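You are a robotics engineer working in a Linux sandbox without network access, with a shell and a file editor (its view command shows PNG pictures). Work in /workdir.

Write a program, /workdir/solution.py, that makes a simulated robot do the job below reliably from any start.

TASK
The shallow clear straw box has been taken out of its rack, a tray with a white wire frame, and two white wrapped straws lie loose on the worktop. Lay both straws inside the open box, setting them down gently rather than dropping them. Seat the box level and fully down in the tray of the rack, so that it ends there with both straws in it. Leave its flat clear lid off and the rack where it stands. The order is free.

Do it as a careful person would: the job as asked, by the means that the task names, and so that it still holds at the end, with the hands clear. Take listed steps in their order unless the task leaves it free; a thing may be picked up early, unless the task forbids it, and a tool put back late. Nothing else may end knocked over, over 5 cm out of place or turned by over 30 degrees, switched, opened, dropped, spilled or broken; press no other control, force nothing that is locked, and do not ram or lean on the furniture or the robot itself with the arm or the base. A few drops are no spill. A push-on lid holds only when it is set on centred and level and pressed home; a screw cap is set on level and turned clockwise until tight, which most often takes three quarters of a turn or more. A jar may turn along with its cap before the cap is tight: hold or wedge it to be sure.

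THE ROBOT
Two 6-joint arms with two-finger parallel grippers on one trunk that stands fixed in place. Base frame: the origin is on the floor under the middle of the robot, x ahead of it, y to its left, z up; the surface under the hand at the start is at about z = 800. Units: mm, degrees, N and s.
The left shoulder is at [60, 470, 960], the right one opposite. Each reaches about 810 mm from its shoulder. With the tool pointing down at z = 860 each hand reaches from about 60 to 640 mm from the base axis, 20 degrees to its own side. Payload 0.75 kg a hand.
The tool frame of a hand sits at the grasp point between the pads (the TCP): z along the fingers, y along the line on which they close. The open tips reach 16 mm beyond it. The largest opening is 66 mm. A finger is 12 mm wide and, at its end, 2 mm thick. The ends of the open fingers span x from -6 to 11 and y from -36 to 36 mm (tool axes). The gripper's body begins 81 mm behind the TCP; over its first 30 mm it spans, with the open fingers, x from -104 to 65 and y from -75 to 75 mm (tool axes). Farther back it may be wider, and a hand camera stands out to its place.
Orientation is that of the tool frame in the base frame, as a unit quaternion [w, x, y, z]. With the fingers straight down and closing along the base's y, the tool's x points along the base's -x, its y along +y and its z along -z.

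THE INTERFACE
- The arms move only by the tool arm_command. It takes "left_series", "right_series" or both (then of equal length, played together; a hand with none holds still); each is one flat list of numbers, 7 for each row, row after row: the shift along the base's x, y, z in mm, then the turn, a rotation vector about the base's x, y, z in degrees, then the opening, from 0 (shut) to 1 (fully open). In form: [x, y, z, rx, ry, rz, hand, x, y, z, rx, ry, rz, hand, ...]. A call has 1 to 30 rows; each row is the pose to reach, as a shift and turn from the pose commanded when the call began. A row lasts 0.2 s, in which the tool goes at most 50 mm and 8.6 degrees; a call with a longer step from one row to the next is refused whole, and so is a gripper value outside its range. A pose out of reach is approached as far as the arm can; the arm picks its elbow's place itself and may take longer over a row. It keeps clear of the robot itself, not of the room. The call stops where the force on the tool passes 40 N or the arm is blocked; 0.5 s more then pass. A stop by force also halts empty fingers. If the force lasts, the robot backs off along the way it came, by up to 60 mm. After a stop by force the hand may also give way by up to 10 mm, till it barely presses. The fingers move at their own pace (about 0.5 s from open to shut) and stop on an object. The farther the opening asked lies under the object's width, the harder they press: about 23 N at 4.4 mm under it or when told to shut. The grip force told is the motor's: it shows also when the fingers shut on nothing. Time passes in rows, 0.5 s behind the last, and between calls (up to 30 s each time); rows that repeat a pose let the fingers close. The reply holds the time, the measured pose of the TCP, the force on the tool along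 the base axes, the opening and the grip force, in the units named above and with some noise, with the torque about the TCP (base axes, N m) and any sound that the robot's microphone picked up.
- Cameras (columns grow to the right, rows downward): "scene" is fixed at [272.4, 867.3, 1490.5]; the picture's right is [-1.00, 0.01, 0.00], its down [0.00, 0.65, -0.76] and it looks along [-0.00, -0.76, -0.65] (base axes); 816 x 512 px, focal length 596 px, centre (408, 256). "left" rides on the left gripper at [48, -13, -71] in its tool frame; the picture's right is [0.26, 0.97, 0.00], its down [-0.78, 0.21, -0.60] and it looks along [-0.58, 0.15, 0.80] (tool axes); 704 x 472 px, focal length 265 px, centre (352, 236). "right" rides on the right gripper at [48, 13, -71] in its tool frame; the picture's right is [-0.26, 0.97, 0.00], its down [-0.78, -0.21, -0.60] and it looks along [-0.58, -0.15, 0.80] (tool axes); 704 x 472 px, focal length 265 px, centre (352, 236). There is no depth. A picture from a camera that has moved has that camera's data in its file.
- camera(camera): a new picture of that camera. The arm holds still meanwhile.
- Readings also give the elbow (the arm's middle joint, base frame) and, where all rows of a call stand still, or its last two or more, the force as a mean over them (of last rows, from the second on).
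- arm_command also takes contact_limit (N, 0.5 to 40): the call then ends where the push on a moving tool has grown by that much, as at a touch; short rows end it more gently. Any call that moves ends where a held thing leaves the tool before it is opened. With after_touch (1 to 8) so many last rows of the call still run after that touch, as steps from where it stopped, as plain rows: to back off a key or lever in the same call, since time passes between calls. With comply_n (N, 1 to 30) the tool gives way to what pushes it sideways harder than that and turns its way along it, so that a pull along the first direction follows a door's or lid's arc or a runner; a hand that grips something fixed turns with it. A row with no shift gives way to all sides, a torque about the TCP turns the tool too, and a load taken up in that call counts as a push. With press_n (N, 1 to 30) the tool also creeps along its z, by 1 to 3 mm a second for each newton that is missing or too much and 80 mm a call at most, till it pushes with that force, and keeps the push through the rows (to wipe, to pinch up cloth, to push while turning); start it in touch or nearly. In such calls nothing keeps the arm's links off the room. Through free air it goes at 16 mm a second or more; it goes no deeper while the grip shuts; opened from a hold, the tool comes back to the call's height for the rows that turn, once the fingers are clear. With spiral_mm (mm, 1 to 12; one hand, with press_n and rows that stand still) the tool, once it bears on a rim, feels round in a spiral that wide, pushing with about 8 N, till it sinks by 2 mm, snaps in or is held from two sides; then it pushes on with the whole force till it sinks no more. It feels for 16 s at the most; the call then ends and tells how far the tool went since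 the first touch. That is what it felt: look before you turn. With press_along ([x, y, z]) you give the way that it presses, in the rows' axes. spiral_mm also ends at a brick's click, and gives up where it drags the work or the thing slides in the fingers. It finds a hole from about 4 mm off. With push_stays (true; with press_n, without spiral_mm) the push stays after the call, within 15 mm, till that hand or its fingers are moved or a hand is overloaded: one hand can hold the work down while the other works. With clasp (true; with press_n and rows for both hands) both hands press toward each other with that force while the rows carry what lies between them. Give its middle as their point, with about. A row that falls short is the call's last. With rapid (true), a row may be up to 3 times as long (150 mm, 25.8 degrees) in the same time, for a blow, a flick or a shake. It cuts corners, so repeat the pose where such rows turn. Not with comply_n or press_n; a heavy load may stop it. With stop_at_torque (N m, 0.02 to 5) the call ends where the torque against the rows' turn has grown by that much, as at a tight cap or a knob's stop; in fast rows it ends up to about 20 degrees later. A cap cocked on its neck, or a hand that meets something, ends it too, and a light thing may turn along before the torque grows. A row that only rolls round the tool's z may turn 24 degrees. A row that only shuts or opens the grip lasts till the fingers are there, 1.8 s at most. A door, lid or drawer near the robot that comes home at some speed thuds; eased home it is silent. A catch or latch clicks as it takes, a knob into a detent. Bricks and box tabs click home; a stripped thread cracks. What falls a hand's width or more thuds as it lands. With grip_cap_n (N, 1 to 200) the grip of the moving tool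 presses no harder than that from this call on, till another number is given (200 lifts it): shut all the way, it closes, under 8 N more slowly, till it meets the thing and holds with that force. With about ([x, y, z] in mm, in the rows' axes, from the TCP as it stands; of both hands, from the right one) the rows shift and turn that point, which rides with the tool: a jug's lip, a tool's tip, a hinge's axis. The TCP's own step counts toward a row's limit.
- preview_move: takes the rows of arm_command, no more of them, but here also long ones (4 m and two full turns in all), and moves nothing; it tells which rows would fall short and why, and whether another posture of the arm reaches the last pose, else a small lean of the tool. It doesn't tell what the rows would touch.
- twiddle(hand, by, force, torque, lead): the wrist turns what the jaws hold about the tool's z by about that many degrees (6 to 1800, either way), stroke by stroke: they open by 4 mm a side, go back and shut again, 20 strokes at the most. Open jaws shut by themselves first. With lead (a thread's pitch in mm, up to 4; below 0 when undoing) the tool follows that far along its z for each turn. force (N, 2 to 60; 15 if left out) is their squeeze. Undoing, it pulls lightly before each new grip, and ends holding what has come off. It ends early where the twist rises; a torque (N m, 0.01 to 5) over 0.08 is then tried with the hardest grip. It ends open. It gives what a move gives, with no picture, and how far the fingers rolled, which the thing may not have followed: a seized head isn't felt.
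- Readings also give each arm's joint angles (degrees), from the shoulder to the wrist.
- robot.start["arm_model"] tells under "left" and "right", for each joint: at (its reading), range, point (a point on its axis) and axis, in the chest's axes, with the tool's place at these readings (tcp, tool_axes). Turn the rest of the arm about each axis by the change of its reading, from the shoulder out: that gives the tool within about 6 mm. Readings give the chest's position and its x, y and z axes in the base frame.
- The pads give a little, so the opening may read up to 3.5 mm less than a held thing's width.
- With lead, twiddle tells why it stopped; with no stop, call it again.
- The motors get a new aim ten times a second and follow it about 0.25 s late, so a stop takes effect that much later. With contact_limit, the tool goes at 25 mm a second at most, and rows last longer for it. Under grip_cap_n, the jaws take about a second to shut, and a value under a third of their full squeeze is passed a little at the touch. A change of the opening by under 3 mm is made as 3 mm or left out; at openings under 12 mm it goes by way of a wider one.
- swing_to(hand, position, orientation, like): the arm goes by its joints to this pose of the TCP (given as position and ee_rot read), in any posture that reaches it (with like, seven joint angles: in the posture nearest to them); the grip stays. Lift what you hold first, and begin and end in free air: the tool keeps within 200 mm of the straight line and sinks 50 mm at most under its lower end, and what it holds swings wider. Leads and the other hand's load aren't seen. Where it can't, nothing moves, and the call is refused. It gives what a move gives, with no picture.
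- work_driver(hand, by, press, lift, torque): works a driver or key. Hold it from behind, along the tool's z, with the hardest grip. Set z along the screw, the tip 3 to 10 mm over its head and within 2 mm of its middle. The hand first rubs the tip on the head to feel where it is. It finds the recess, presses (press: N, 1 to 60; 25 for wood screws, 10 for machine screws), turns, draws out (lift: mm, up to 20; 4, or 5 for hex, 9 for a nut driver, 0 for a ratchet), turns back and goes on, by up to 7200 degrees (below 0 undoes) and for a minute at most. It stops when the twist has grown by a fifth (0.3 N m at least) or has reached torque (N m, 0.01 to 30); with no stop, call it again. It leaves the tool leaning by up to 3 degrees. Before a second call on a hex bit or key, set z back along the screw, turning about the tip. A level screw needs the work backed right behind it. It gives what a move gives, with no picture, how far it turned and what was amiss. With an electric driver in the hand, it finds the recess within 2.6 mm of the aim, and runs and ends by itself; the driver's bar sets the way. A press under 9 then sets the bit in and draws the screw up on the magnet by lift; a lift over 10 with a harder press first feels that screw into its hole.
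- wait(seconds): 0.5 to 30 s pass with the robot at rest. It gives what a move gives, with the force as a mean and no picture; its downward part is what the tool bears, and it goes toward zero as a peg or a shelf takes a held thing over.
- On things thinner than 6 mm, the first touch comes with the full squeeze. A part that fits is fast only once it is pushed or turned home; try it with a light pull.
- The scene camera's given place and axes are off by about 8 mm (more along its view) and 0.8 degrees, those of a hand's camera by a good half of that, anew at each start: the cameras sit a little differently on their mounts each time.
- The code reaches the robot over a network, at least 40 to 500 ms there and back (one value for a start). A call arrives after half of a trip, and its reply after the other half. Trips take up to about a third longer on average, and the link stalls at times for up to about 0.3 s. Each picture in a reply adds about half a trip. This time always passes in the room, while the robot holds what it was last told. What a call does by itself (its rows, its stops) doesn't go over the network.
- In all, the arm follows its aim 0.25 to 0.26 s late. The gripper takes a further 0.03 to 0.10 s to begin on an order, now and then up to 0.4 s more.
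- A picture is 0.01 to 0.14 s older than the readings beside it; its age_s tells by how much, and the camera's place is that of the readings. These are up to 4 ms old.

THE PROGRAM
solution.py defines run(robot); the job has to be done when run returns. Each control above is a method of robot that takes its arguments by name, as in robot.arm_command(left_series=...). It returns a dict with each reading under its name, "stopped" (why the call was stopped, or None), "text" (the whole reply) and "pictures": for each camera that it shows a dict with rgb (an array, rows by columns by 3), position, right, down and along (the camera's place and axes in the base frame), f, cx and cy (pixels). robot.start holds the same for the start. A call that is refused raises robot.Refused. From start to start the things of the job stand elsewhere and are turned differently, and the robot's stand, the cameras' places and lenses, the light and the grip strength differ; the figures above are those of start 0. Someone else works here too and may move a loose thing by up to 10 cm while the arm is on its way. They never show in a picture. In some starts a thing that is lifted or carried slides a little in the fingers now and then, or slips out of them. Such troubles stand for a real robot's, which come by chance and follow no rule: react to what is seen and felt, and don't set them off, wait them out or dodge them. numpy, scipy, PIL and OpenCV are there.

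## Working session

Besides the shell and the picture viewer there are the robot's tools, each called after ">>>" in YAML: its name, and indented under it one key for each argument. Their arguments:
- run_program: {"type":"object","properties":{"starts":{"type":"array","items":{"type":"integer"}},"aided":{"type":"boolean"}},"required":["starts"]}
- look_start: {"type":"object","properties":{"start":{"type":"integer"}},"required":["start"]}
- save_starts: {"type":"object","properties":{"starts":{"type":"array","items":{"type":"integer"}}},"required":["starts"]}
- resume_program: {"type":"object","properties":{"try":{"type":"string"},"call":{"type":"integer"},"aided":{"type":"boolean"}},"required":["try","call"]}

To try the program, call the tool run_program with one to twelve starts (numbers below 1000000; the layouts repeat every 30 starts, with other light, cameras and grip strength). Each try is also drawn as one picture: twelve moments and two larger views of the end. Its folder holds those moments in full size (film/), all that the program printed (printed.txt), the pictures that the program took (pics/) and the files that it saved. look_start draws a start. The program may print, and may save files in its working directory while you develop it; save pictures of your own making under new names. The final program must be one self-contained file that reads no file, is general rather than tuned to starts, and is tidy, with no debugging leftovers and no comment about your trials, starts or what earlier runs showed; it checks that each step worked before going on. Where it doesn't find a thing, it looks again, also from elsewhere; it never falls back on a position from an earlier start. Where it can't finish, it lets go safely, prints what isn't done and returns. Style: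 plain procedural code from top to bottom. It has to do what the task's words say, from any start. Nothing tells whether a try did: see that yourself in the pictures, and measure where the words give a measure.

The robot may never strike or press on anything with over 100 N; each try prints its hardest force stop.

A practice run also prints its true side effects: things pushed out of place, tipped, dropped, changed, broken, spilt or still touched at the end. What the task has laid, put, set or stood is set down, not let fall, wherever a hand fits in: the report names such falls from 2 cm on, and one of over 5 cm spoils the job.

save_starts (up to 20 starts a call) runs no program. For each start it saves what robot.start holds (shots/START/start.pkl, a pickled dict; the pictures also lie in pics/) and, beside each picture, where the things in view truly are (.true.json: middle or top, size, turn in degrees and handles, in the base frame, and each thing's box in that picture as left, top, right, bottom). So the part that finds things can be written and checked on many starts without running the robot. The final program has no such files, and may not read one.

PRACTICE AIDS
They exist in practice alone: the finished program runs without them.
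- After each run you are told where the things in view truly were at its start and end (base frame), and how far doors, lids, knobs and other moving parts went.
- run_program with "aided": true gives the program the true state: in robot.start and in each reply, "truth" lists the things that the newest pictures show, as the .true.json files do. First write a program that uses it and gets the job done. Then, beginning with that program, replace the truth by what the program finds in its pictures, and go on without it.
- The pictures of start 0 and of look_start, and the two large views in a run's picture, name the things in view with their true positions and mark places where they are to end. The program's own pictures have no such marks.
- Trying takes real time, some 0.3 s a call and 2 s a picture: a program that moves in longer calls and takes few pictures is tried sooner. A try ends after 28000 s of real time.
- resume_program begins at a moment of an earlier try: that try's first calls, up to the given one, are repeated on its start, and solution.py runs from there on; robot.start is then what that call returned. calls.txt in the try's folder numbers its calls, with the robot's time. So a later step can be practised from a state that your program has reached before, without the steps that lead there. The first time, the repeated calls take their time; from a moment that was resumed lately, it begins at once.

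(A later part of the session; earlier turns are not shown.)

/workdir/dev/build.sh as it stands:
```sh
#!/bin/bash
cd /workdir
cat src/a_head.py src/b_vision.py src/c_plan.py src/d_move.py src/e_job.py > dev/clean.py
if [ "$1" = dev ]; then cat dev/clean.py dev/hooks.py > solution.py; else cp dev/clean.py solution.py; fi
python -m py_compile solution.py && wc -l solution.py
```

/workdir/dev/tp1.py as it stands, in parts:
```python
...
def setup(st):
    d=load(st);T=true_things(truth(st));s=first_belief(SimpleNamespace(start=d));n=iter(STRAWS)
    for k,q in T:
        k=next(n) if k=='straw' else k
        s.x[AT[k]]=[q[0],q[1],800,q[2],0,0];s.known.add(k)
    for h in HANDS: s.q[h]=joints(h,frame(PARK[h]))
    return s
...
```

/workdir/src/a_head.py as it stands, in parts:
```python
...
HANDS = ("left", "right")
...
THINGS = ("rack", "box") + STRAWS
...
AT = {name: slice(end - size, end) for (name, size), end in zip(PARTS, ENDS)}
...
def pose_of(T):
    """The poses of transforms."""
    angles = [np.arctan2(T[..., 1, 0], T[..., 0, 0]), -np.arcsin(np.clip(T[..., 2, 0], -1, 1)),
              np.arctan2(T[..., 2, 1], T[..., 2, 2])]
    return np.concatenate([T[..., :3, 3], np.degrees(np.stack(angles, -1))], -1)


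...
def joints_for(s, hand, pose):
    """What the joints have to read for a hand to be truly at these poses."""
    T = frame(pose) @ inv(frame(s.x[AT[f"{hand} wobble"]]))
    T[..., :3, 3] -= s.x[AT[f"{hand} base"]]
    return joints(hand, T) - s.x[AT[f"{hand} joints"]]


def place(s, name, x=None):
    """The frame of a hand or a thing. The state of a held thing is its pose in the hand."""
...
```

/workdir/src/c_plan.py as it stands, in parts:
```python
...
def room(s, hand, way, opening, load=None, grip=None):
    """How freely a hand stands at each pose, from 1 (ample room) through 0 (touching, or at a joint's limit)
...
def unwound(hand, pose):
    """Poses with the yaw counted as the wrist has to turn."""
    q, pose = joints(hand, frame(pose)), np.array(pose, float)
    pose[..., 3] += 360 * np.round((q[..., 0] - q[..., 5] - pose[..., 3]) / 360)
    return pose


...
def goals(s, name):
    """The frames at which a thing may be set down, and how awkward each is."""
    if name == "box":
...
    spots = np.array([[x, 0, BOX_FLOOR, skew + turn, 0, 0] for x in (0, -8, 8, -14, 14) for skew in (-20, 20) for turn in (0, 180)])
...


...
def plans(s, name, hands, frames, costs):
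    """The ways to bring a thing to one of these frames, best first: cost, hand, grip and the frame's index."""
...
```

```bash
cd /workdir && cat src/c_plan.py src/d_move.py
```

```text
# ---------------------------------------------------------------- room to move

def beads(a, b, spacing):
    return np.linspace(a, b, int(norm(np.subtract(b, a)) / spacing) + 2)


def rim_beads(hx, hy, z):
    ends = np.array([(hx, hy - 12, z), (hx - 12, hy, z), (12 - hx, hy, z), (-hx, hy - 12, z)])
    ends = np.vstack([ends, ends * [-1, -1, 1]])
    return np.vstack([beads(a, b, 12)[:-1] for a, b in zip(ends, np.roll(ends, -1, 0))])


def obstacles(s, hand, load):
    """What a hand has to miss, as rows of: a ball's middle, its radius and the gap that counts as ample."""
    other = HANDS[1 - HANDS.index(hand)]
    frames = links(other, joints(other, place(s, other)))
    groups = [(carry(frames[link], corners(low, high) if link == 2 else beads(low, high, 50)), radius + 5, 35)
              for link, low, high, radius in arm_shapes(OPEN)]
    balls = {"rack": [(np.vstack([beads(a, b, 14) for a, b in WIRES]), 5, 22), (rim_beads(77, 100, 17), 3, 8)],
             "box": [(rim_beads(58.6, 87.7, 38), 2, 8)], "straw": [(beads((0, -75, 3), (0, 75, 3), 12), -20, 30)]}
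    for name in s.known:
        if name != load and (load is None or s.held.get(name) != load) and s.held.get(name) != hand:
            groups += [(carry(place(s, name), points), radius, ample) for points, radius, ample in balls[kind(name)]]
    return np.vstack([np.c_[np.unique(points, axis=0), [(radius, ample)] * len(np.unique(points, axis=0))]
                      for points, radius, ample in groups]).astype(np.float32)


def room(s, hand, way, opening, load=None, grip=None):
    """How freely a hand stands at each pose, from 1 (ample room) through 0 (touching, or at a joint's limit)
    to less. A load is no obstacle to it; given the load's frame in the hand, grip, it needs room as well."""
    T = frame(way)
    q = joints_for(s, hand, way)
    wrist = T[:, :3, 3] + HAND * T[:, :3, 2] - SHOULDER[hand] - s.x[AT[f"{hand} base"]]
    free = np.min([np.ones(len(q)), (600 - norm(wrist, axis=1)) / 20, (norm(wrist[:, :2], axis=1) - 90) / 40,
                   (78 - q[:, 1]) / 5, (155 - q[:, 2]) / 10, (110 - np.abs(q[:, 3])) / 20, (q[:, 4] - 15) / 15,
                   (122 - q[:, 4]) / 6, (170 - np.abs(q[:, 5])) / 10], 0)
    k = np.flatnonzero(free > -1)
    frames = list(links(hand, joints(hand, T[k])))
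    shapes = arm_shapes(opening)
    if grip is not None:
        frames.append((T @ grip)[k])
        shapes.append((3, (-50, -79, 10), (50, 79, 30), 10) if load == "box" else (3, (-3, -76, 3), (3, 76, 3), 3))
    balls = obstacles(s, hand, load)
    local = [np.moveaxis(carry(inv(F).astype(np.float32), balls[:, :3]), -1, 0).copy() for F in frames]
    for link, low, high, radius in shapes:
        out = [np.abs(p - np.float32((a + b) / 2)) - np.float32((b - a) / 2) for p, a, b in zip(local[link], low, high)]
        gap = np.sqrt(sum(np.maximum(d, 0)**2 for d in out)) + np.minimum(np.maximum(np.maximum(*out[:2]), out[2]), 0)
        free[k] = np.minimum(free[k], np.min((gap - (radius + balls[:, 3])) / balls[:, 4], 1))
        if link >= 2:
            x, y, z = np.moveaxis(carry(frames[link], corners(low, high)), -1, 0)
            clear = [np.maximum(x - 170, z - 826),                  # the robot's own platform
                     np.maximum(610 - x, z - 1060),                 # the sink and what stands beside it
                     np.max([490 - x, y + 340, z - 920], 0)]
            if link == 2 and radius:
                clear.append(z - TABLE + 5)
            if "rack" not in s.known:
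                clear.append(z - 1000)
            free[k] = np.minimum(free[k], (np.min(clear, (0, 2)) - radius) / 18)
    return free


def unwound(hand, pose):
    """Poses with the yaw counted as the wrist has to turn."""
    q, pose = joints(hand, frame(pose)), np.array(pose, float)
    pose[..., 3] += 360 * np.round((q[..., 0] - q[..., 5] - pose[..., 3]) / 360)
    return pose


def hand_pose(s, hand):
    return unwound(hand, pose_of(place(s, hand)))


def distance(a, b):
    return norm((np.asarray(a) - b) * [1, 1, 1, 1.5, 2, 2], axis=-1)


def route(s, hand, start, goal, opening, load=None, grip=None):
    """A way through three via points that keeps clear, the least room along it and its cost.
    A load stays level, low and over the worktop."""
    start, goal = unwound(hand, [start, goal])
    best = np.linspace(start, goal, 5)
    steps = np.linspace(0, 1, 13)[1:, None]
    spread = np.array([70, 70, 15, 25, 0, 0] if load else [70, 70, 70, 25, 8, 0])
    for scale, count in ((0, 1), (1.4, 200), (1, 120), (0.7, 80), (0.5, 60), (0.3, 60), (0.2, 60), (0.1, 60)):
        ways = np.repeat(best[None], count, 0)
        nudge = s.random.normal(size=(count - 1, 3, 6)) * 0.7 + s.random.normal(size=(count - 1, 1, 6))
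        ways[1:, 1:4] += scale * spread * nudge * s.random.random((count - 1, 1, 1))
        ways[:, :, 2] = np.maximum(ways[:, :, 2], min(start[2], goal[2]))
        points = (ways[:, :-1, None] + steps * np.diff(ways, axis=1)[:, :, None]).reshape(-1, 6)
        free = room(s, hand, points, opening, load, grip).reshape(count, -1)
        toll = 1 + 30 * (1 - free)**2 + 100 * (free < 0.2)
        if load:
            middle = (frame(points) @ grip)[:, :3, 3].reshape(count, -1, 3)
            toll += (middle[..., 2] - TABLE) / 25 + np.maximum(260 - middle[..., 0], 0) / 10
        costs = np.sum(toll * np.repeat(distance(ways[:, 1:], ways[:, :-1]), len(steps), 1), 1) / len(steps)
        k = costs.argmin()
        best, least = ways[k], free[k].min()
        if scale == 0 and (least > 0.95 or distance(start, goal) < 40):
            break
    return best[1:], least, costs[k]


def viewpoint(s, hand, target, range_, near):
    """A free pose, not far from near, in which the hand's camera has an open view of a point."""
    count = 1500
    way = poses(0, 0, 0, s.random.uniform(-180, 180, count), s.random.uniform(-45, 10, count), 0)
    way[::3, 3:] = near[3:]
    ranges = range_ * s.random.uniform(1, 1.7, count)
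    eye = s.mount[hand][:3, 3]
    aims = eye + ranges[:, None] * poses(0, 0, 0, 0.33, s.random.uniform(-0.25, 0.25, count), -0.93)[:, 3:]
    way[:, :3] = target - (frame(way)[:, :3, :3] @ aims[..., None])[..., 0]
    way = unwound(hand, way)
    rays = carry(frame(way), eye[None])[:, 0] - target
    rays /= norm(rays, axis=1)[:, None]
    arm = obstacles(s, hand, None)
    arm = arm[(arm[:, 4] > 30) & (arm[:, 2] > target[2] + 70), :3] - target
    miss = np.sqrt(np.maximum(np.sum(arm**2, 1) - np.maximum(rays @ arm.T, 0)**2, 0)).min(1)
    cost = (10 * (1 - room(s, hand, way, OPEN)) + np.maximum(80 - miss, 0) / 25 + 2 * ranges / range_
            + 3 * (1 - rays[:, 2]) + distance(way, near) / 250)
    return way[cost.argmin()]


# ---------------------------------------------------------------- where to take hold and where to set down

HANDLING = {"straw": SimpleNamespace(gape=30, release=22, force=7, widths=(5, 14), lift=54, hover=45, range=210),
            "box": SimpleNamespace(gape=28, release=16, force=200, widths=(0.3, 8), lift=30, hover=38, range=270)}


def holds(name):
    """The ways to take hold of a thing: its frames in the hand, and how awkward each is."""
    tilts = (0, -15, 15, -30, 30)
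    if name == "box":
        pads = [[58.7, y, 29, yaw, tilt, 0, abs(y) / 40] for y in (0, -25, 25, -50, 50) for yaw in (90, -90) for tilt in tilts]
        pads += [[x, 87.7, 29, yaw, tilt, 0, 0.6 + abs(x) / 40] for x in (0, -25, 25) for yaw in (0, 180) for tilt in tilts]
        pads = np.vstack([pads, np.array(pads) * [-1, -1, 1, 1, 1, 1, 1] + [0, 0, 0, 180, 0, 0, 0]])
        to_hand = frame([3, 0, 6, 0, 0, 0])
    else:
        pads = np.array([[0, y, abs(tilt) / 12, yaw, tilt, 0, abs(y) / 25] for y in (0, -15, 15, -30, 30)
                         for yaw in (90, -90) for tilt in tilts])
        to_hand = frame([3, 0, TIP, 0, 0, 0])
    return inv(frame(pads[:, :6]) @ to_hand), pads[:, 6] + np.abs(pads[:, 4]) / 50


def goals(s, name):
    """The frames at which a thing may be set down, and how awkward each is."""
    if name == "box":
        return place(s, "rack") @ frame([[3, 0, TRAY_FLOOR, turn, 0, 0] for turn in (0, 180)]), np.zeros(2)
    spots = np.array([[x, 0, BOX_FLOOR, skew + turn, 0, 0] for x in (0, -8, 8, -14, 14) for skew in (-20, 20) for turn in (0, 180)])
    return place(s, "box") @ frame(spots), (14 - np.abs(spots[:, 0])) / 20


def strain(s, hand, name, frames, grips):
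    """The cost of having a thing at each of these frames (rows) in each of these grips (columns), there and
    lifted, and the hand's poses for that."""
    how = HANDLING[kind(name)]
    way = unwound(hand, pose_of(frames[:, None] @ inv(grips)))
    free = np.min([room(s, hand, way.reshape(-1, 6) + [0, 0, rise, 0, 0, 0], how.release, name)
                   for rise in (0, how.lift)], 0).reshape(way.shape[:2])
    return np.where(free > 0.2, 6 * (1 - free), np.inf), way


def plans(s, name, hands, frames, costs):
    """The ways to bring a thing to one of these frames, best first: cost, hand, grip and the frame's index."""
    grips, awkward = holds(name)
    found = []
    for hand in hands:
        cost, way = strain(s, hand, name, np.concatenate([place(s, name)[None], frames]), grips)
        total = cost[0] + cost[1:] + awkward + costs[:, None] + distance(way[1:], way[0]) / 300
        total += distance(way[0], hand_pose(s, hand)) / 600
        found += [(total[k, g], hand, grips[g], k) for k, g in zip(*np.nonzero(np.isfinite(total)))]
    return sorted(found, key=lambda plan: plan[0])


def lifted(s, hand, name, T, grip):
    """The hand's pose when it holds a thing at carrying height over the frame T."""
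    T = T.copy()
    T[2, 3] = max(TABLE + HANDLING[kind(name)].lift, T[2, 3] + 15)
    return unwound(hand, pose_of(T @ inv(grip)))


def choose(s, name, hands, frames, costs):
    """The best plan whose way is clear as well, or None."""
    checked = []
    for cost, hand, grip, k in plans(s, name, hands, frames, costs)[:6]:
        if checked and min(plan[0] for plan in checked) < cost + 1:
            break
        ends = [lifted(s, hand, name, T, grip) for T in (place(s, name), frames[k])]
        _, least, toll = route(s, hand, *ends, 0, name, grip)
        if least > 0.15:
            checked.append((cost + toll / 1000, hand, grip, k))
    return min(checked, key=lambda plan: plan[0], default=None)


def stopovers(s):
    """Free spots on the worktop from which the box goes easily into the rack, and the cost of that."""
    spots = s.random.uniform([290, -250, TABLE, -90, 0, 0], [460, 300, TABLE, 90, 0, 0], (150, 6))
    rim = carry(inv(place(s, "rack")) @ frame(spots), rim_beads(60, 89, 0))
    frames = frame(spots[np.max(np.abs(rim[..., :2]) - [77, 100], 2).min(1) > 25])
    grips, awkward = holds("box")
    costs = np.full(len(frames), np.inf)
    for hand in HANDS:
        seating = strain(s, hand, "box", goals(s, "box")[0], grips)[0].min(0) + awkward
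        good = np.argsort(seating)[:20]
        costs = np.minimum(costs, np.min(strain(s, hand, "box", frames, grips[good])[0] + seating[good], 1))
    good = np.argsort(costs)[:30]
    return frames[good], costs[good]


# ---------------------------------------------------------------- moving

def friction(q):
    """How far each joint's command has to lead before the joint follows."""
    reach = UPPER_ARM * np.sin(np.radians(q[1])) + FOREARM * np.sin(np.radians(q[1] + q[2]))
    return np.array([0.16, 0.1 + 0.0025 * reach, 0.5, 0.15, 0.3, 0.2])


def send(s, hand, commands, opening, **options):
    """Play joint commands as rows of arm_command, and take in the readings."""
    chain = [s.command[hand]]
    for q in commands:
        step = inv(links(hand, chain[-1])[2]) @ links(hand, q)[2]
        parts = max(norm(step[:3, 3]) / 45, np.degrees(Rotation.from_matrix(step[:3, :3]).magnitude()) / 7.8)
        chain += list(np.linspace(chain[-1], q, int(parts) + 2)[1:])
    s.opening[hand] = opening
    for first in range(1, len(chain), 30):
        T = links(hand, np.array(chain[first - 1:first + 30]))[2]
        turns = Rotation.from_matrix(T[1:, :3, :3] @ T[0, :3, :3].T).as_rotvec(degrees=True)
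        rows = np.c_[T[1:, :3, 3] - T[0, :3, 3], turns, np.full(len(turns), opening / OPEN)]
        s.reply = s.robot.arm_command(**{f"{hand}_series": rows.ravel().tolist()}, **options)
        s.command[hand] = chain[first - 1 + len(rows)]
        for arm in HANDS:
            q, part = joints(arm, read_frame(s.reply, arm)), AT[f"{arm} wobble"]
            kept = np.exp(-norm((q - s.q[arm]) / [40, 40, 40, 80, 80, 160]))
            s.q[arm] = q
            s.x[part] *= kept
            s.P[part] *= kept
            s.P[:, part] *= kept
            doubt(s, f"{arm} wobble", WOBBLE * np.sqrt(1 - kept**2))
        if s.reply["stopped"]:
            s.command[hand] = s.q[hand] + s.sag[hand]
            raise Setback(f"the {hand} arm was stopped: {s.reply['stopped']}")


def move(s, hand, way, pace=22.0, touching=False):
    """Move a hand through poses, pace mm in a row. Each joint's command leads by its friction and is eased
    back at the end. After a move through free air, what is left over counts as the joint's sag."""
    way = unwound(hand, np.vstack([hand_pose(s, hand), way]))
    legs = np.diff(way, axis=0)
    marks = np.cumsum(np.r_[0, np.maximum(norm(legs[:, :3], axis=1), 3.5 * norm(legs[:, 3:], axis=1)) + 1e-6])
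    count = int(marks[-1] / pace) + 3
    steps = np.cumsum(np.min([np.ones(count), np.arange(1, count + 1) / 2, np.arange(count, 0, -1) / 3], 0))
    aims = joints_for(s, hand, np.stack([np.interp(steps / steps[-1] * marks[-1], marks, column) for column in way.T], 1))
    lead, commands = np.zeros(6), []
    for before, q in zip([s.q[hand], *aims], aims):
        lead = np.clip(lead + (q - before) / 0.2, -1, 1)
        commands.append(q + s.sag[hand] + lead * friction(q))
    send(s, hand, commands + [commands[-1]] * 2 + [aims[-1] + s.sag[hand]], s.opening[hand])
    if not touching:
        s.sag[hand] = s.command[hand] - s.q[hand]


def settle(s, hand, pose, tolerance=2.0):
    """Move to a pose close by, and correct until the hand is there."""
    for _ in range(3):
        if distance(unwound(hand, pose), hand_pose(s, hand)) > tolerance:
            move(s, hand, [pose], pace=10)


def fingers(s, hand, opening, force=200):
    send(s, hand, [s.command[hand]] * (6 if opening == 0 else 2), opening, grip_cap_n=force)


def travel(s, hand, goal, load=None):
    """Move a hand to a pose along a clear way."""
    start = hand_pose(s, hand)
    grip = frame(s.x[AT[load]]) if load else None
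    opening = s.reply[f"{hand}_opening"]
    way, least, _ = route(s, hand, start, goal, opening, load, grip)
    if least < min(0.1, room(s, hand, start[None], opening, load, grip)[0] - 0.05):
        raise Setback(f"there is no clear way for the {hand} hand")
    move(s, hand, way, pace=22 if least > 0.7 else 12)


def park(s, hand):
    """Take a hand out of the way, to where its camera overlooks the worktop."""
    side = 1 if hand == "left" else -1
    pose = np.array([230, 400 * side, 1090, -55 * side, -15, 0])
    if distance(pose, hand_pose(s, hand)) > 30:
        travel(s, hand, pose)
    if s.opening[hand] < OPEN:
        fingers(s, hand, OPEN)


def rise(s, hand, height):
    """Lift a hand straight up, or as near to that as there is room for."""
    start = hand_pose(s, hand)
    ends = start + [[x, y, z, 0, 0, 0] for z in (height, 0.7 * height) for x in (0, -8, 8) for y in (0, -8, 8)]
    free = room(s, hand, ends, s.reply[f"{hand}_opening"])
    move(s, hand, [ends[np.argmax(np.minimum(free, 0.5))]], pace=10)
```

```bash
cd /workdir && cat src/e_job.py dev/hooks.py; cat dev/tp1.py
```

```text
# ---------------------------------------------------------------- the job

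def inside(s, straw):
    """Whether a straw lies in the box, all of it under the rim."""
    ends = carry(frame(within(s, straw, "box")), np.array([[0, -76, 0], [0, 76, 0]]))
    return bool(np.all(np.abs(ends) < [60, 89, 22]))


def seated(s):
    """Whether the box stands level on the tray's floor."""
    feet = carry(frame(within(s, "box", "rack")), corners((-55, -84, 0), (55, 84, 0)))
    return bool(np.all(np.abs(feet - [0, 0, TRAY_FLOOR]) < [72, 94, 6]))


def sort_straws(s):
    """Straws that lie in the box go where the box goes."""
    for straw in STRAWS:
        if {straw, "box"} <= s.known and s.held.get(straw) not in HANDS:
            hold(s, straw, "box" if inside(s, straw) else None)


def inspect(s, name, hand=None, near=None):
    """Look closely at where a thing is believed to be, with the hand that gets the nearer view."""
    target = place(s, name)[:3, 3] + [0, 0, 20]
    range_ = 330 if name == "rack" else HANDLING[kind(name)].range
    hand = hand or min(HANDS, key=lambda arm: norm(SHOULDER[arm] - target))
    travel(s, hand, viewpoint(s, hand, target, range_, hand_pose(s, hand) if near is None else near))
    if s.opening[hand] < OPEN:
        fingers(s, hand, OPEN)
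    seen = look(s, [hand, "scene"], hunt=[name])
    sort_straws(s)
    return name in seen


def survey(s, names):
    """Find these things, from the parked hands and then from along the worktop."""
    for hand in HANDS:
        park(s, hand)
    missing = set(names) - look(s, ["scene", *HANDS], hunt=names)
    for hand, x, y in (("left", 400, 250), ("left", 400, 50), ("right", 380, -180), ("left", 330, 380), ("left", 480, 180)):
        if missing:
            s.known -= missing - {"rack"}
            travel(s, hand, viewpoint(s, hand, np.array([x, y, TABLE]), 300, hand_pose(s, hand)))
            missing -= look(s, ["scene", hand], hunt=missing)
            park(s, hand)
    sort_straws(s)
    if missing:
        raise Setback("not found: " + ", ".join(sorted(missing)))


def gripped(s, hand, name):
    narrow, wide = HANDLING[kind(name)].widths
    return narrow < s.reply[f"{hand}_opening"] < wide


def pick_up(s, name, hand, grip):
    """Take a thing in this grip, after a close look at it, and lift it."""
    how = HANDLING[kind(name)]
    up = np.array([0, 0, how.hover, 0, 0, 0])
    planned = pose_of(place(s, name) @ inv(grip))
    if not inspect(s, name, hand, unwound(hand, planned + up)):
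        raise Setback(f"the {name} is not to be seen")
    for _ in range(2):
        pose = unwound(hand, pose_of(place(s, name) @ inv(grip)))
        if distance(pose, unwound(hand, planned)) > 25:
            return False
        travel(s, hand, pose + up)
        look(s, [hand, "scene"], hunt=[name])
        if distance(unwound(hand, pose_of(place(s, name) @ inv(grip))), pose) < 8:
            break
    else:
        return False
    pose = unwound(hand, pose_of(place(s, name) @ inv(grip)))
    fingers(s, hand, how.gape)
    settle(s, hand, pose + 0.6 * up)
    if name == "box":
        settle(s, hand, pose)
    else:
        move(s, hand, [pose + 0.15 * up], pace=8)
        move(s, hand, [pose], pace=4, touching=True)
        for _ in range(2):
            gap = hand_pose(s, hand)[2] - pose[2]
            if gap > 1.2:
                move(s, hand, [pose - [0, 0, gap, 0, 0, 0]], pace=4, touching=True)
    s.handled.add(name)
    fingers(s, hand, 0, how.force)
    if not gripped(s, hand, name):
        raise Setback(f"the fingers closed beside the {name}")
    taken_in(s, name, hand, grip)
    move(s, hand, [lifted(s, hand, name, place(s, name), frame(s.x[AT[name]]))], pace=8)
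    if not gripped(s, hand, name):
        raise Setback(f"the {name} slipped out of the fingers")
    return True


def taken_in(s, name, hand, grip):
    """The closing fingers have centred the thing between them and turned it in line."""
    hold(s, name, hand)
    doubt(s, name, [1, 6, 1, 4, 1.5, 1.5])
    pads = inv(grip)
    observe(s, lambda x: pose_of(frame(x[..., AT[name]]) @ pads)[..., [1, 3]], [0.7, 0.7])


def set_down(s, name, hand, spot, base):
    """Bring the held thing over a spot in the frame of base, line it up by sight and lower it until it rests."""
    how = HANDLING[kind(name)]
    helper = HANDS[1 - HANDS.index(hand)]
    cameras = [hand, "scene"]

    def above():
        return lifted(s, hand, name, place(s, base) @ spot, frame(s.x[AT[name]]))

    for attempt in range(5):
        if attempt == 0 or distance(above(), hand_pose(s, hand)) > 20:
            travel(s, hand, above(), name)
        settle(s, hand, above())
        if name == "box" and helper not in cameras:
            travel(s, helper, viewpoint(s, helper, place(s, name)[:3, 3] + [0, 0, 20], how.range, hand_pose(s, helper)))
            cameras.insert(1, helper)
        if not gripped(s, hand, name):
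            raise Setback(f"the {name} slipped out of the fingers")
        loosen(s, name, 1 if attempt == 0 else 0.3)
        look(s, cameras, hunt=[base] if attempt == 0 else [])
        if distance(above(), hand_pose(s, hand)) < 5:
            break
    pose = unwound(hand, pose_of(place(s, base) @ spot @ inv(frame(s.x[AT[name]]))))
    if room(s, hand, np.array([pose, above()]), how.release, name).min() < 0:
        raise Setback(f"there is no room to set the {name} down")
    settle(s, hand, above())
    settle(s, hand, pose + [0, 0, 10, 0, 0, 0], 3)
    move(s, hand, [pose - [0, 0, 1.5, 0, 0, 0]], pace=4, touching=True)
    let_go(s, hand)


def loosen(s, name, much):
    """Allow for a held thing's sliding and turning between the pads."""
    grip = frame(s.x[AT[name]])
    slides = np.diag([5, 0.5, 3, 0.7, 4, 2]) * much
    change = wrap(pose_of(frame(1e-3 * slides) @ grip) - s.x[AT[name]]) / 1e-3
    s.P[AT[name], AT[name]] += change.T @ change


def let_go(s, hand):
    """Open the fingers a little and lift them clear of what they held."""
    loads = [name for name in THINGS if s.held.get(name) == hand]
    for name in loads:
        hold(s, name, None)
        pose = s.x[AT[name]]
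        rest = [*pose[:2], support(s, name, pose), pose[3], 0, 0]
        s.x, s.P = reset(s.x, s.P, name, rest, [4, 4, 3, 3, 2, 2])
    fingers(s, hand, HANDLING[kind(loads[0])].release if loads else max(s.opening[hand], 20))
    if hand_pose(s, hand)[2] < TABLE + 75:
        rise(s, hand, TABLE + 80 - hand_pose(s, hand)[2])


def transfer(s, name):
    """Take a straw into the box, or the box into the tray or, failing that, to a spot from which it gets there."""
    base = "rack" if name == "box" else "box"
    frames, costs = goals(s, name)
    plan = choose(s, name, HANDS, frames, costs)
    if name == "box" and (plan is None or plan[0] > 5):
        spots, onward = stopovers(s)
        detour = choose(s, name, HANDS, spots, onward + 2)
        if detour and (plan is None or detour[0] < plan[0]):
            plan, frames = detour, spots
    if plan is None:
        raise Setback(f"there is no way to take the {name} where it belongs")
    _, hand, grip, k = plan
    spot = inv(place(s, base)) @ frames[k]
    park(s, HANDS[1 - HANDS.index(hand)])
    if pick_up(s, name, hand, grip):
        set_down(s, name, hand, spot, base)
        if not inspect(s, name, hand):
            raise Setback(f"the {name} is not where it was put")


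def still_to_do(s):
    if not set(THINGS) <= s.known:
        return list(STRAWS) + ["box"]
    return [straw for straw in STRAWS if not inside(s, straw)] + ["box"] * (not seated(s))


def recover(s):
    """Set down whatever a hand still holds, and open it."""
    for hand in HANDS:
        for name in THINGS:
            if s.held.get(name) == hand and gripped(s, hand, name):
                height = place(s, name)[2, 3] - support(s, name, place(s, name)[:2, 3])
                move(s, hand, [hand_pose(s, hand) - [0, 0, height, 0, 0, 0]], pace=5, touching=True)
        if s.opening[hand] < OPEN:
            let_go(s, hand)


def run(robot):
    s = first_belief(robot)
    for hand in HANDS:
        start = hand_pose(s, hand)
        inward = (SHOULDER[hand] - start[:3])[:2]
        move(s, hand, [start + [*(50 * inward / norm(inward)), np.clip(1080 - start[2], 0, 45), 0, 0, 0]], pace=12)
    unsure = THINGS
    for _ in range(16):
        try:
            if unsure:
                recover(s)
                survey(s, unsure)
                unsure = ()
            if not still_to_do(s):
                break
            transfer(s, still_to_do(s)[0])
        except (Setback, robot.Refused) as setback:
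            print("Setback:", setback)
            unsure = THINGS
    for hand in HANDS:
        park(s, hand)
    print("Not done: " + ", ".join(still_to_do(s)) if still_to_do(s) else "Both straws lie in the box, and the box is seated.")


# ================================================================ development hooks
import pickle, time, copy
np.set_printoptions(suppress=True, linewidth=200, precision=1)
_LOG=[];_T={'truth':{}};_OUT=open('trace.txt','w')
def _p(*a):
    print(*a,file=_OUT,flush=True)
def _wrap(name,after):
    f=globals()[name]
    def g(*a,**k):
        t=time.process_time()
        try: r=f(*a,**k)
        except Exception as e:
            _p('   !',name,repr(e)[:200]);raise
        after(r,time.process_time()-t,*a,**k);return r
    globals()[name]=g
def _state(s):
    return {k:copy.deepcopy(v) for k,v in vars(s).items() if k not in('robot','reply')}|{'reply':{k:v for k,v in s.reply.items() if k not in('pictures',)}}
def _true(name,truth,est):
    out=[]
    for t in truth or []:
        k={'wrapped straw':'straw','clear straw box':'box'}.get(t['name'],'rack' if t['name']=='cup rack' and 'top' in t else None)
        if k==kind(name):
            c=np.array(t.get('centre',t.get('top')),float);h={'straw':3,'box':20,'rack':4}[k]
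            m=carry(frame(est),np.array([[0,0,h]]))[0]
            out.append(np.r_[m-c,wrap(est[3]-t['yaw'],360 if k=='rack' else 180),t.get('tilt',0)])
    return min(out,key=lambda e:norm(e[:4])) if out else None
class _Robot:
    def __init__(self,r): self.r=r;self.start=r.start;self.Refused=r.Refused;self.pics={};self.n=0
    def camera(self,camera):
        r=self.r.camera(camera=camera);self.n+=1;self.pics[camera]=r['pictures'][camera]
        if r.get('truth'): _T['truth']=_T.get('now',[])+r['truth'];_T['now']=_T['truth']
        return r
    def arm_command(self,**k):
        self.n+=1;return self.r.arm_command(**k)
_look=look;_fit_all=fit_all;_seek=seek
def fit_all(s,views,name,first):
    r=_fit_all(s,views,name,first)
    _T.setdefault('fits',{}).setdefault(name,[]).append('%s%d'%('t' if first.score==0 else '',r.score)+('/%.1f'%r.share if first.score==0 else ''))
    return r
def look(s,cameras,hunt=()):
    before=_state(s);_T['now']=[];_T['fits']={};t=time.process_time()
    seen=_look(s,cameras,hunt)
    _p('#%d LOOK %d'%(s.robot.n,len(_LOG)),cameras,'hunt',list(hunt),'%.1fs'%(time.process_time()-t))
    for n in THINGS:
        if n in s.known:
            p=pose_of(place(s,n));e=_true(n,_T['truth'],p)
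            _p('     %-6s'%n[:6],'seen' if n in seen else '----',p,s.held.get(n,''),' '.join(_T['fits'].get(n,[])),'' if e is None else 'ERR %s'%e)
        elif n in _T['fits']: _p('     %-6s'%n[:6],'unknown',' '.join(_T['fits'][n]))
    pics={c:{k:(cv2.imencode('.png',v[...,::-1])[1] if k=='rgb' else v) for k,v in s.robot.pics[c].items()} for c in cameras}
    _LOG.append(dict(before=before,after=_state(s),pics=pics,cameras=list(cameras),hunt=list(hunt),seen=seen,truth=_T['truth'],n=s.robot.n))
    return seen
def _moved(r,t,s,hand,way,pace=22,touching=False):
    g=unwound(hand,np.array(way)[-1]);_p('#%d move'%s.robot.n,hand[0],g,'err',hand_pose(s,hand)-g,'touch' if touching else '','F',s.reply[hand+'_ft_force'],'op',s.reply[hand+'_opening'],'t',s.reply['clock'])
_wrap('move',_moved)
_wrap('fingers',lambda r,t,s,hand,opening,force=200:_p('#%d fingers'%s.robot.n,hand[0],opening,'->',s.reply[hand+'_opening'],s.reply[hand+'_grasp_force'],hand_pose(s,hand)))
_wrap('choose',lambda r,t,s,name,*a:_p('CHOOSE',name,None if r is None else ('%.1f'%r[0],r[1],pose_of(inv(r[2])),pose_of(a[1][r[3]])),'%.1fs'%t))
_wrap('route',lambda r,t,s,hand,*a:_p('   route',hand[0],'least %.2f'%r[1],'%.1fs'%t) if r[1]<.8 else None)
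_run=run
def run(robot):
    try: _run(_Robot(robot))
    finally: pickle.dump(_LOG,open('looks.pkl','wb'))
import sys,time; sys.path.insert(0,'dev')
from sheet import load,truth,sheet
from vis0 import true_things
exec(''.join(open('src/'+f+'.py').read() for f in ('a_head','b_vision','c_plan')))
np.set_printoptions(suppress=True,linewidth=220,precision=0)
PARK={'left':[230,400,1080,-50,-15,0],'right':[200,-400,1090,55,-15,0]}
def setup(st):
    d=load(st);T=true_things(truth(st));s=first_belief(SimpleNamespace(start=d));n=iter(STRAWS)
    for k,q in T:
        k=next(n) if k=='straw' else k
        s.x[AT[k]]=[q[0],q[1],800,q[2],0,0];s.known.add(k)
    for h in HANDS: s.q[h]=joints(h,frame(PARK[h]))
    return s
if __name__=='__main__':
  for st in map(int,sys.argv[1:]):
    s=setup(st);o=[];t=time.time()
    for n in STRAWS+('box',):
        G,c=goals(s,n);p=choose(s,n,HANDS,G,c)
        if p is None:
            o.append(n[:3]+' NONE')
        else:
            cost,h,g,k=p
            ends=[lifted(s,h,n,T,g) for T in (place(s,n),G[k])]
            way,least,toll=route(s,h,*ends,0,n,g)
            o.append('%s %s %.1f room %.1f toll %d %s'%(n[:3],h[0],cost,least,toll,pose_of(inv(g))[[0,1,3,4]]))
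            if n=='box': o.append('z %d xmin %d turn %d'%((frame(way)@g)[:,2,3].max()-800,(frame(way)@g)[:,0,3].min(),ends[1][3]-ends[0][3]))
            else: s.x[AT[n]]=pose_of(G[k]);hold(s,n,'box')
        if n=='box' and (p is None or p[0]>6):
            G,c=stopovers(s);p=choose(s,n,HANDS,G,c);o.append('stage '+('NONE' if p is None else '%s %.1f %s'%(p[1],p[0],pose_of(G[p[3]])[[0,1,3]])))
    print(st,' | '.join(o),'%.1fs'%(time.time()-t),flush=True)
```

```bash
cd /workdir && export OMP_NUM_THREADS=1 OPENBLAS_NUM_THREADS=1 && cat > dev/tp3.py <<'EOF'
import sys; sys.path.insert(0,'dev')
from tp1 import *
np.set_printoptions(precision=2)
s=setup(int(sys.argv[1]))
print({n:s.x[AT[n]] for n in THINGS})
G,c=goals(s,'box')
for cost,h,g,k in plans(s,'box',HANDS,G,c)[:8]:
    o=[]
    for T in (place(s,'box'),G[k]):
        w=unwound(h,pose_of(T@inv(g)))
        o.append([room(s,h,w[None]+[0,0,r,0,0,0],16,'box')[0] for r in (0,30)])
        o.append(joints_for(s,h,w[None])[0].round(0))
    print('%.1f'%cost,h,pose_of(inv(g)),*o)
EOF
python dev/tp3.py 15; python dev/tp3.py 5
```

```text
{'rack': array([ 343., -292.,  800.,   93.,    0.,    0.]), 'box': array([ 289.,  -94.,  800., -100.,    0.,    0.]), 'first straw': array([ 348.,   89.,  800., -108.,    0.,    0.]), 'second straw': array([413., 234., 800., -77.,   0.,   0.])}
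5.0 right [-58.7   3.   35.   90.   -0.    0. ] [np.float64(1.0), np.float64(1.0)] [61. 48. 68. -0. 64. 71.] [np.float64(0.41339224576950073), np.float64(0.9090909361839294)] [ 40.  27. 103.  -0.  50.  37.]
5.0 right [-58.7  -3.   35.  -90.   -0.    0. ] [np.float64(1.0), np.float64(1.0)] [  61.   47.   69.    0.   64. -109.] [np.float64(0.41339224576950073), np.float64(0.9090909361839294)] [  41.   27.  104.    0.   50. -142.]
5.1 right [ 58.7  -3.   35.  -90.   -0.    0. ] [np.float64(1.0), np.float64(1.0)] [  56.   30.   99.    0.   51. -114.] [np.float64(0.41339224576950073), np.float64(0.9090909361839294)] [ 40.  27. 103.  -0.  50.  37.]
5.2 right [58.7  3.  35.  90.  -0.   0. ] [np.float64(1.0), np.float64(1.0)] [55. 30. 99. -0. 51. 65.] [np.float64(0.41339224576950073), np.float64(0.9090909361839294)] [  41.   27.  104.    0.   50. -142.]
5.6 right [-58.7  28.   35.   90.   -0.    0. ] [np.float64(1.0), np.float64(1.0)] [58. 49. 65. -0. 65. 68.] [np.float64(0.41339224576950073), np.float64(0.9090909361839294)] [38. 30. 98. -0. 52. 35.]
5.6 right [-58.7 -22.   35.   90.   -0.    0. ] [np.float64(1.0), np.float64(1.0)] [64. 46. 71. -0. 63. 74.] [np.float64(0.41339224576950073), np.float64(0.9090909361839294)] [ 43.  25. 107.  -0.  48.  40.]
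5.6 right [-58.7  22.   35.  -90.   -0.    0. ] [np.float64(1.0), np.float64(1.0)] [  59.   49.   66.    0.   65. -111.] [np.float64(0.41339224576950073), np.float64(0.9090909361839294)] [  39.   30.   99.    0.   51. -144.]
5.6 right [-58.7 -28.   35.  -90.   -0.    0. ] [np.float64(1.0), np.float64(1.0)] [  64.   46.   71.    0.   63. -106.] [np.float64(0.41339224576950073), np.float64(0.9090909361839294)] [  43.   24.  108.    0.   48. -140.]
{'rack': array([ 330., -274.,  800.,   94.,    0.,    0.]), 'box': array([ 281.,  -46.,  800., -171.,    0.,    0.]), 'first straw': array([381., 107., 800.,  88.,   0.,   0.]), 'second straw': array([319., 189., 800.,  52.,   0.,   0.])}
5.0 right [-58.7  -3.   35.  -90.   -0.    0. ] [np.float64(1.0), np.float64(1.0)] [ 57.  52.  61.   0.  68. -42.] [np.float64(0.41339218616485596), np.float64(0.9090909361839294)] [  44.   27.  103.    0.   50. -140.]
5.0 right [ 58.7  -3.   35.  -90.   -0.    0. ] [np.float64(1.0), np.float64(1.0)] [ 69.  40.  83.   0.  58. -30.] [np.float64(0.41339218616485596), np.float64(0.9090909361839294)] [ 44.  28. 102.  -0.  50.  40.]
5.1 right [-58.7   3.   35.   90.   -0.    0. ] [np.float64(1.0), np.float64(1.0)] [ 57.  51.  62.  -0.  67. 138.] [np.float64(0.41339218616485596), np.float64(0.9090909361839294)] [ 44.  28. 102.  -0.  50.  40.]
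5.6 right [ 58.7  22.   35.  -90.   -0.    0. ] [np.float64(1.0), np.float64(1.0)] [ 67.  36.  89.   0.  55. -32.] [np.float64(0.41339218616485596), np.float64(0.9090909361839294)] [ 46.  25. 107.  -0.  49.  42.]
5.6 right [-58.7  22.   35.  -90.   -0.    0. ] [np.float64(1.0), np.float64(1.0)] [ 56.  48.  67.   0.  65. -43.] [np.float64(0.41339224576950073), np.float64(0.9090909361839294)] [  42.   30.   99.    0.   52. -142.]
5.6 right [-58.7  28.   35.   90.   -0.    0. ] [np.float64(1.0), np.float64(1.0)] [ 55.  47.  69.  -0.  64. 136.] [np.float64(0.41339224576950073), np.float64(0.9090909361839294)] [41. 31. 97. -0. 52. 37.]
5.8 right [58.7  3.  35.  90.  -0.   0. ] [np.float64(1.0), np.float64(1.0)] [ 68.  39.  84.  -0.  57. 149.] [np.float64(0.41339218616485596), np.float64(0.9090909361839294)] [  44.   27.  103.    0.   50. -140.]
5.8 right [-58.7 -28.   35.  -90.   -0.    0. ] [np.float64(1.0), np.float64(1.0)] [ 59.  56.  53.   0.  71. -40.] [np.float64(0.41339218616485596), np.float64(0.9090909361839294)] [  47.   24.  108.    0.   48. -137.]
```

View /workdir/start0/pics/000_scene.png

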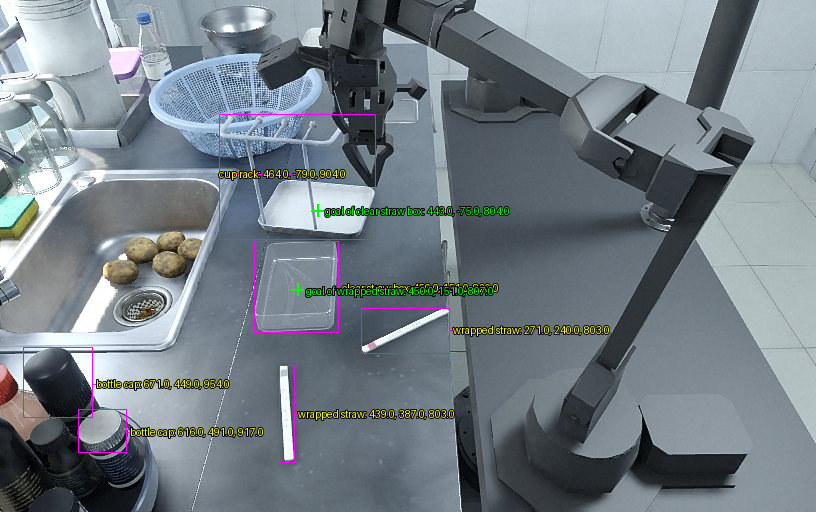

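```bash
cd /workdir && export OMP_NUM_THREADS=1 OPENBLAS_NUM_THREADS=1 && sed -i 's/(rim_beads(77, 100, 17), 3, 8)/(rim_beads(77, 100, 17), 2, 4)/' src/c_plan.py && dev/build.sh dev && python dev/tp1.py 15 5 7 2
```

```text
1130 solution.py
15 fir l 2.8 room 1.0 toll 630 [  0.  -7. -90.  15.] | sec l 3.7 room 1.0 toll 1135 [  0.  -7. -90.  15.] | box r 2.5 room 0.3 toll 519 [-59.   3.  90.  -0.] | z 30 xmin 314 turn 12 2.1s
5 fir l 2.3 room 1.0 toll 612 [ -0.   1. -90. -15.] | sec l 2.6 room 1.0 toll 777 [  0.  -3. -90.  -0.] | box r 2.6 room 0.3 toll 596 [-59.  -3. -90.  -0.] | z 30 xmin 299 turn 84 2.1s
7 fir l 1.9 room 1.0 toll 338 [  0.  -3. -90.  -0.] | sec l 2.7 room 1.0 toll 915 [ 0.  3. 90. -0.] | box l 3.8 room 0.3 toll 428 [-59.  25.  90. -30.] | z 30 xmin 360 turn 0 1.9s
2 fir l 1.9 room 1.0 toll 463 [ -0.   1. -90. -15.] | sec l 2.6 room 1.0 toll 858 [  0.  -7. -90.  15.] | box r 3.2 room 0.3 toll 870 [ 59.  -3. -90.  -0.] | z 31 xmin 285 turn -82 2.7s
```

>>> run_program:
  starts: [15]
  aided: true

```text
start 15: the program ran to its end; ended at 414 s after 191 calls; force stops 0; side effects: straw was dropped, not set down; straw was dropped, not set down; picture: runs/008_start15/film.png
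truly, at the start (base frame, mm): wrapped straw middle [348.0, 89.0, 803.0], turned -108.0 degrees; clear straw box middle [289.0, -94.0, 820.0], turned -100.0 degrees; wrapped straw middle [413.0, 234.0, 803.0], turned -77.0 degrees; cup rack top [343.0, -292.0, 804.0], turned 93.0 degrees; cup rack middle [321.0, -293.0, 904.0], turned 93.0 degrees
truly, at the end (base frame, mm): wrapped straw middle [244.0, 380.0, 803.0], turned -145.0 degrees; clear straw box middle [401.0, -3.0, 820.0], turned -94.0 degrees; wrapped straw middle [237.0, 372.0, 803.0], turned -145.0 degrees; cup rack top [343.0, -292.0, 804.0], turned 93.0 degrees; cup rack middle [321.0, -293.0, 904.0], turned 93.0 degrees; glove box middle [450.0, 550.0, 821.0], turned -90.0 degrees; straw box lid middle [330.0, -650.0, 802.0], turned -90.0 degrees; bottle cap middle [616.0, 341.0, 917.0], turned -30.0 degrees
truly, parts that move: top left unit drawer slides from 0 (shut) to 273 (open) mm: 0 at the start, 0 to 0 on the way, 0 at the end; turntable tray turns from 0 (shut) to 360 (open) degrees: -0 at the start, -0 to -0 on the way, -0 at the end; left sink cupboard door turns from 0 (shut) to 108 (open) degrees: 0 at the start, 0 to 0 on the way, 0 at the end
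Setback: the fingers closed beside the first straw
Setback: the first straw is not to be seen
Setback: there is no way to take the first straw where it belongs
Setback: there is no way to take the first straw where it belongs
Setback: there is no way to take the first straw where it belongs
Setback: there is no way to take the first straw where it belongs
Setback: there is no way to take the first straw where it belongs
Setback: there is no way to take the first straw where it belongs
Setback: there is no way to take the first straw where it belongs
Setback: there is no way to take the first straw where it belongs
Setback: there is no way to take the first straw where it belongs
Not done: first straw, second straw, box
```

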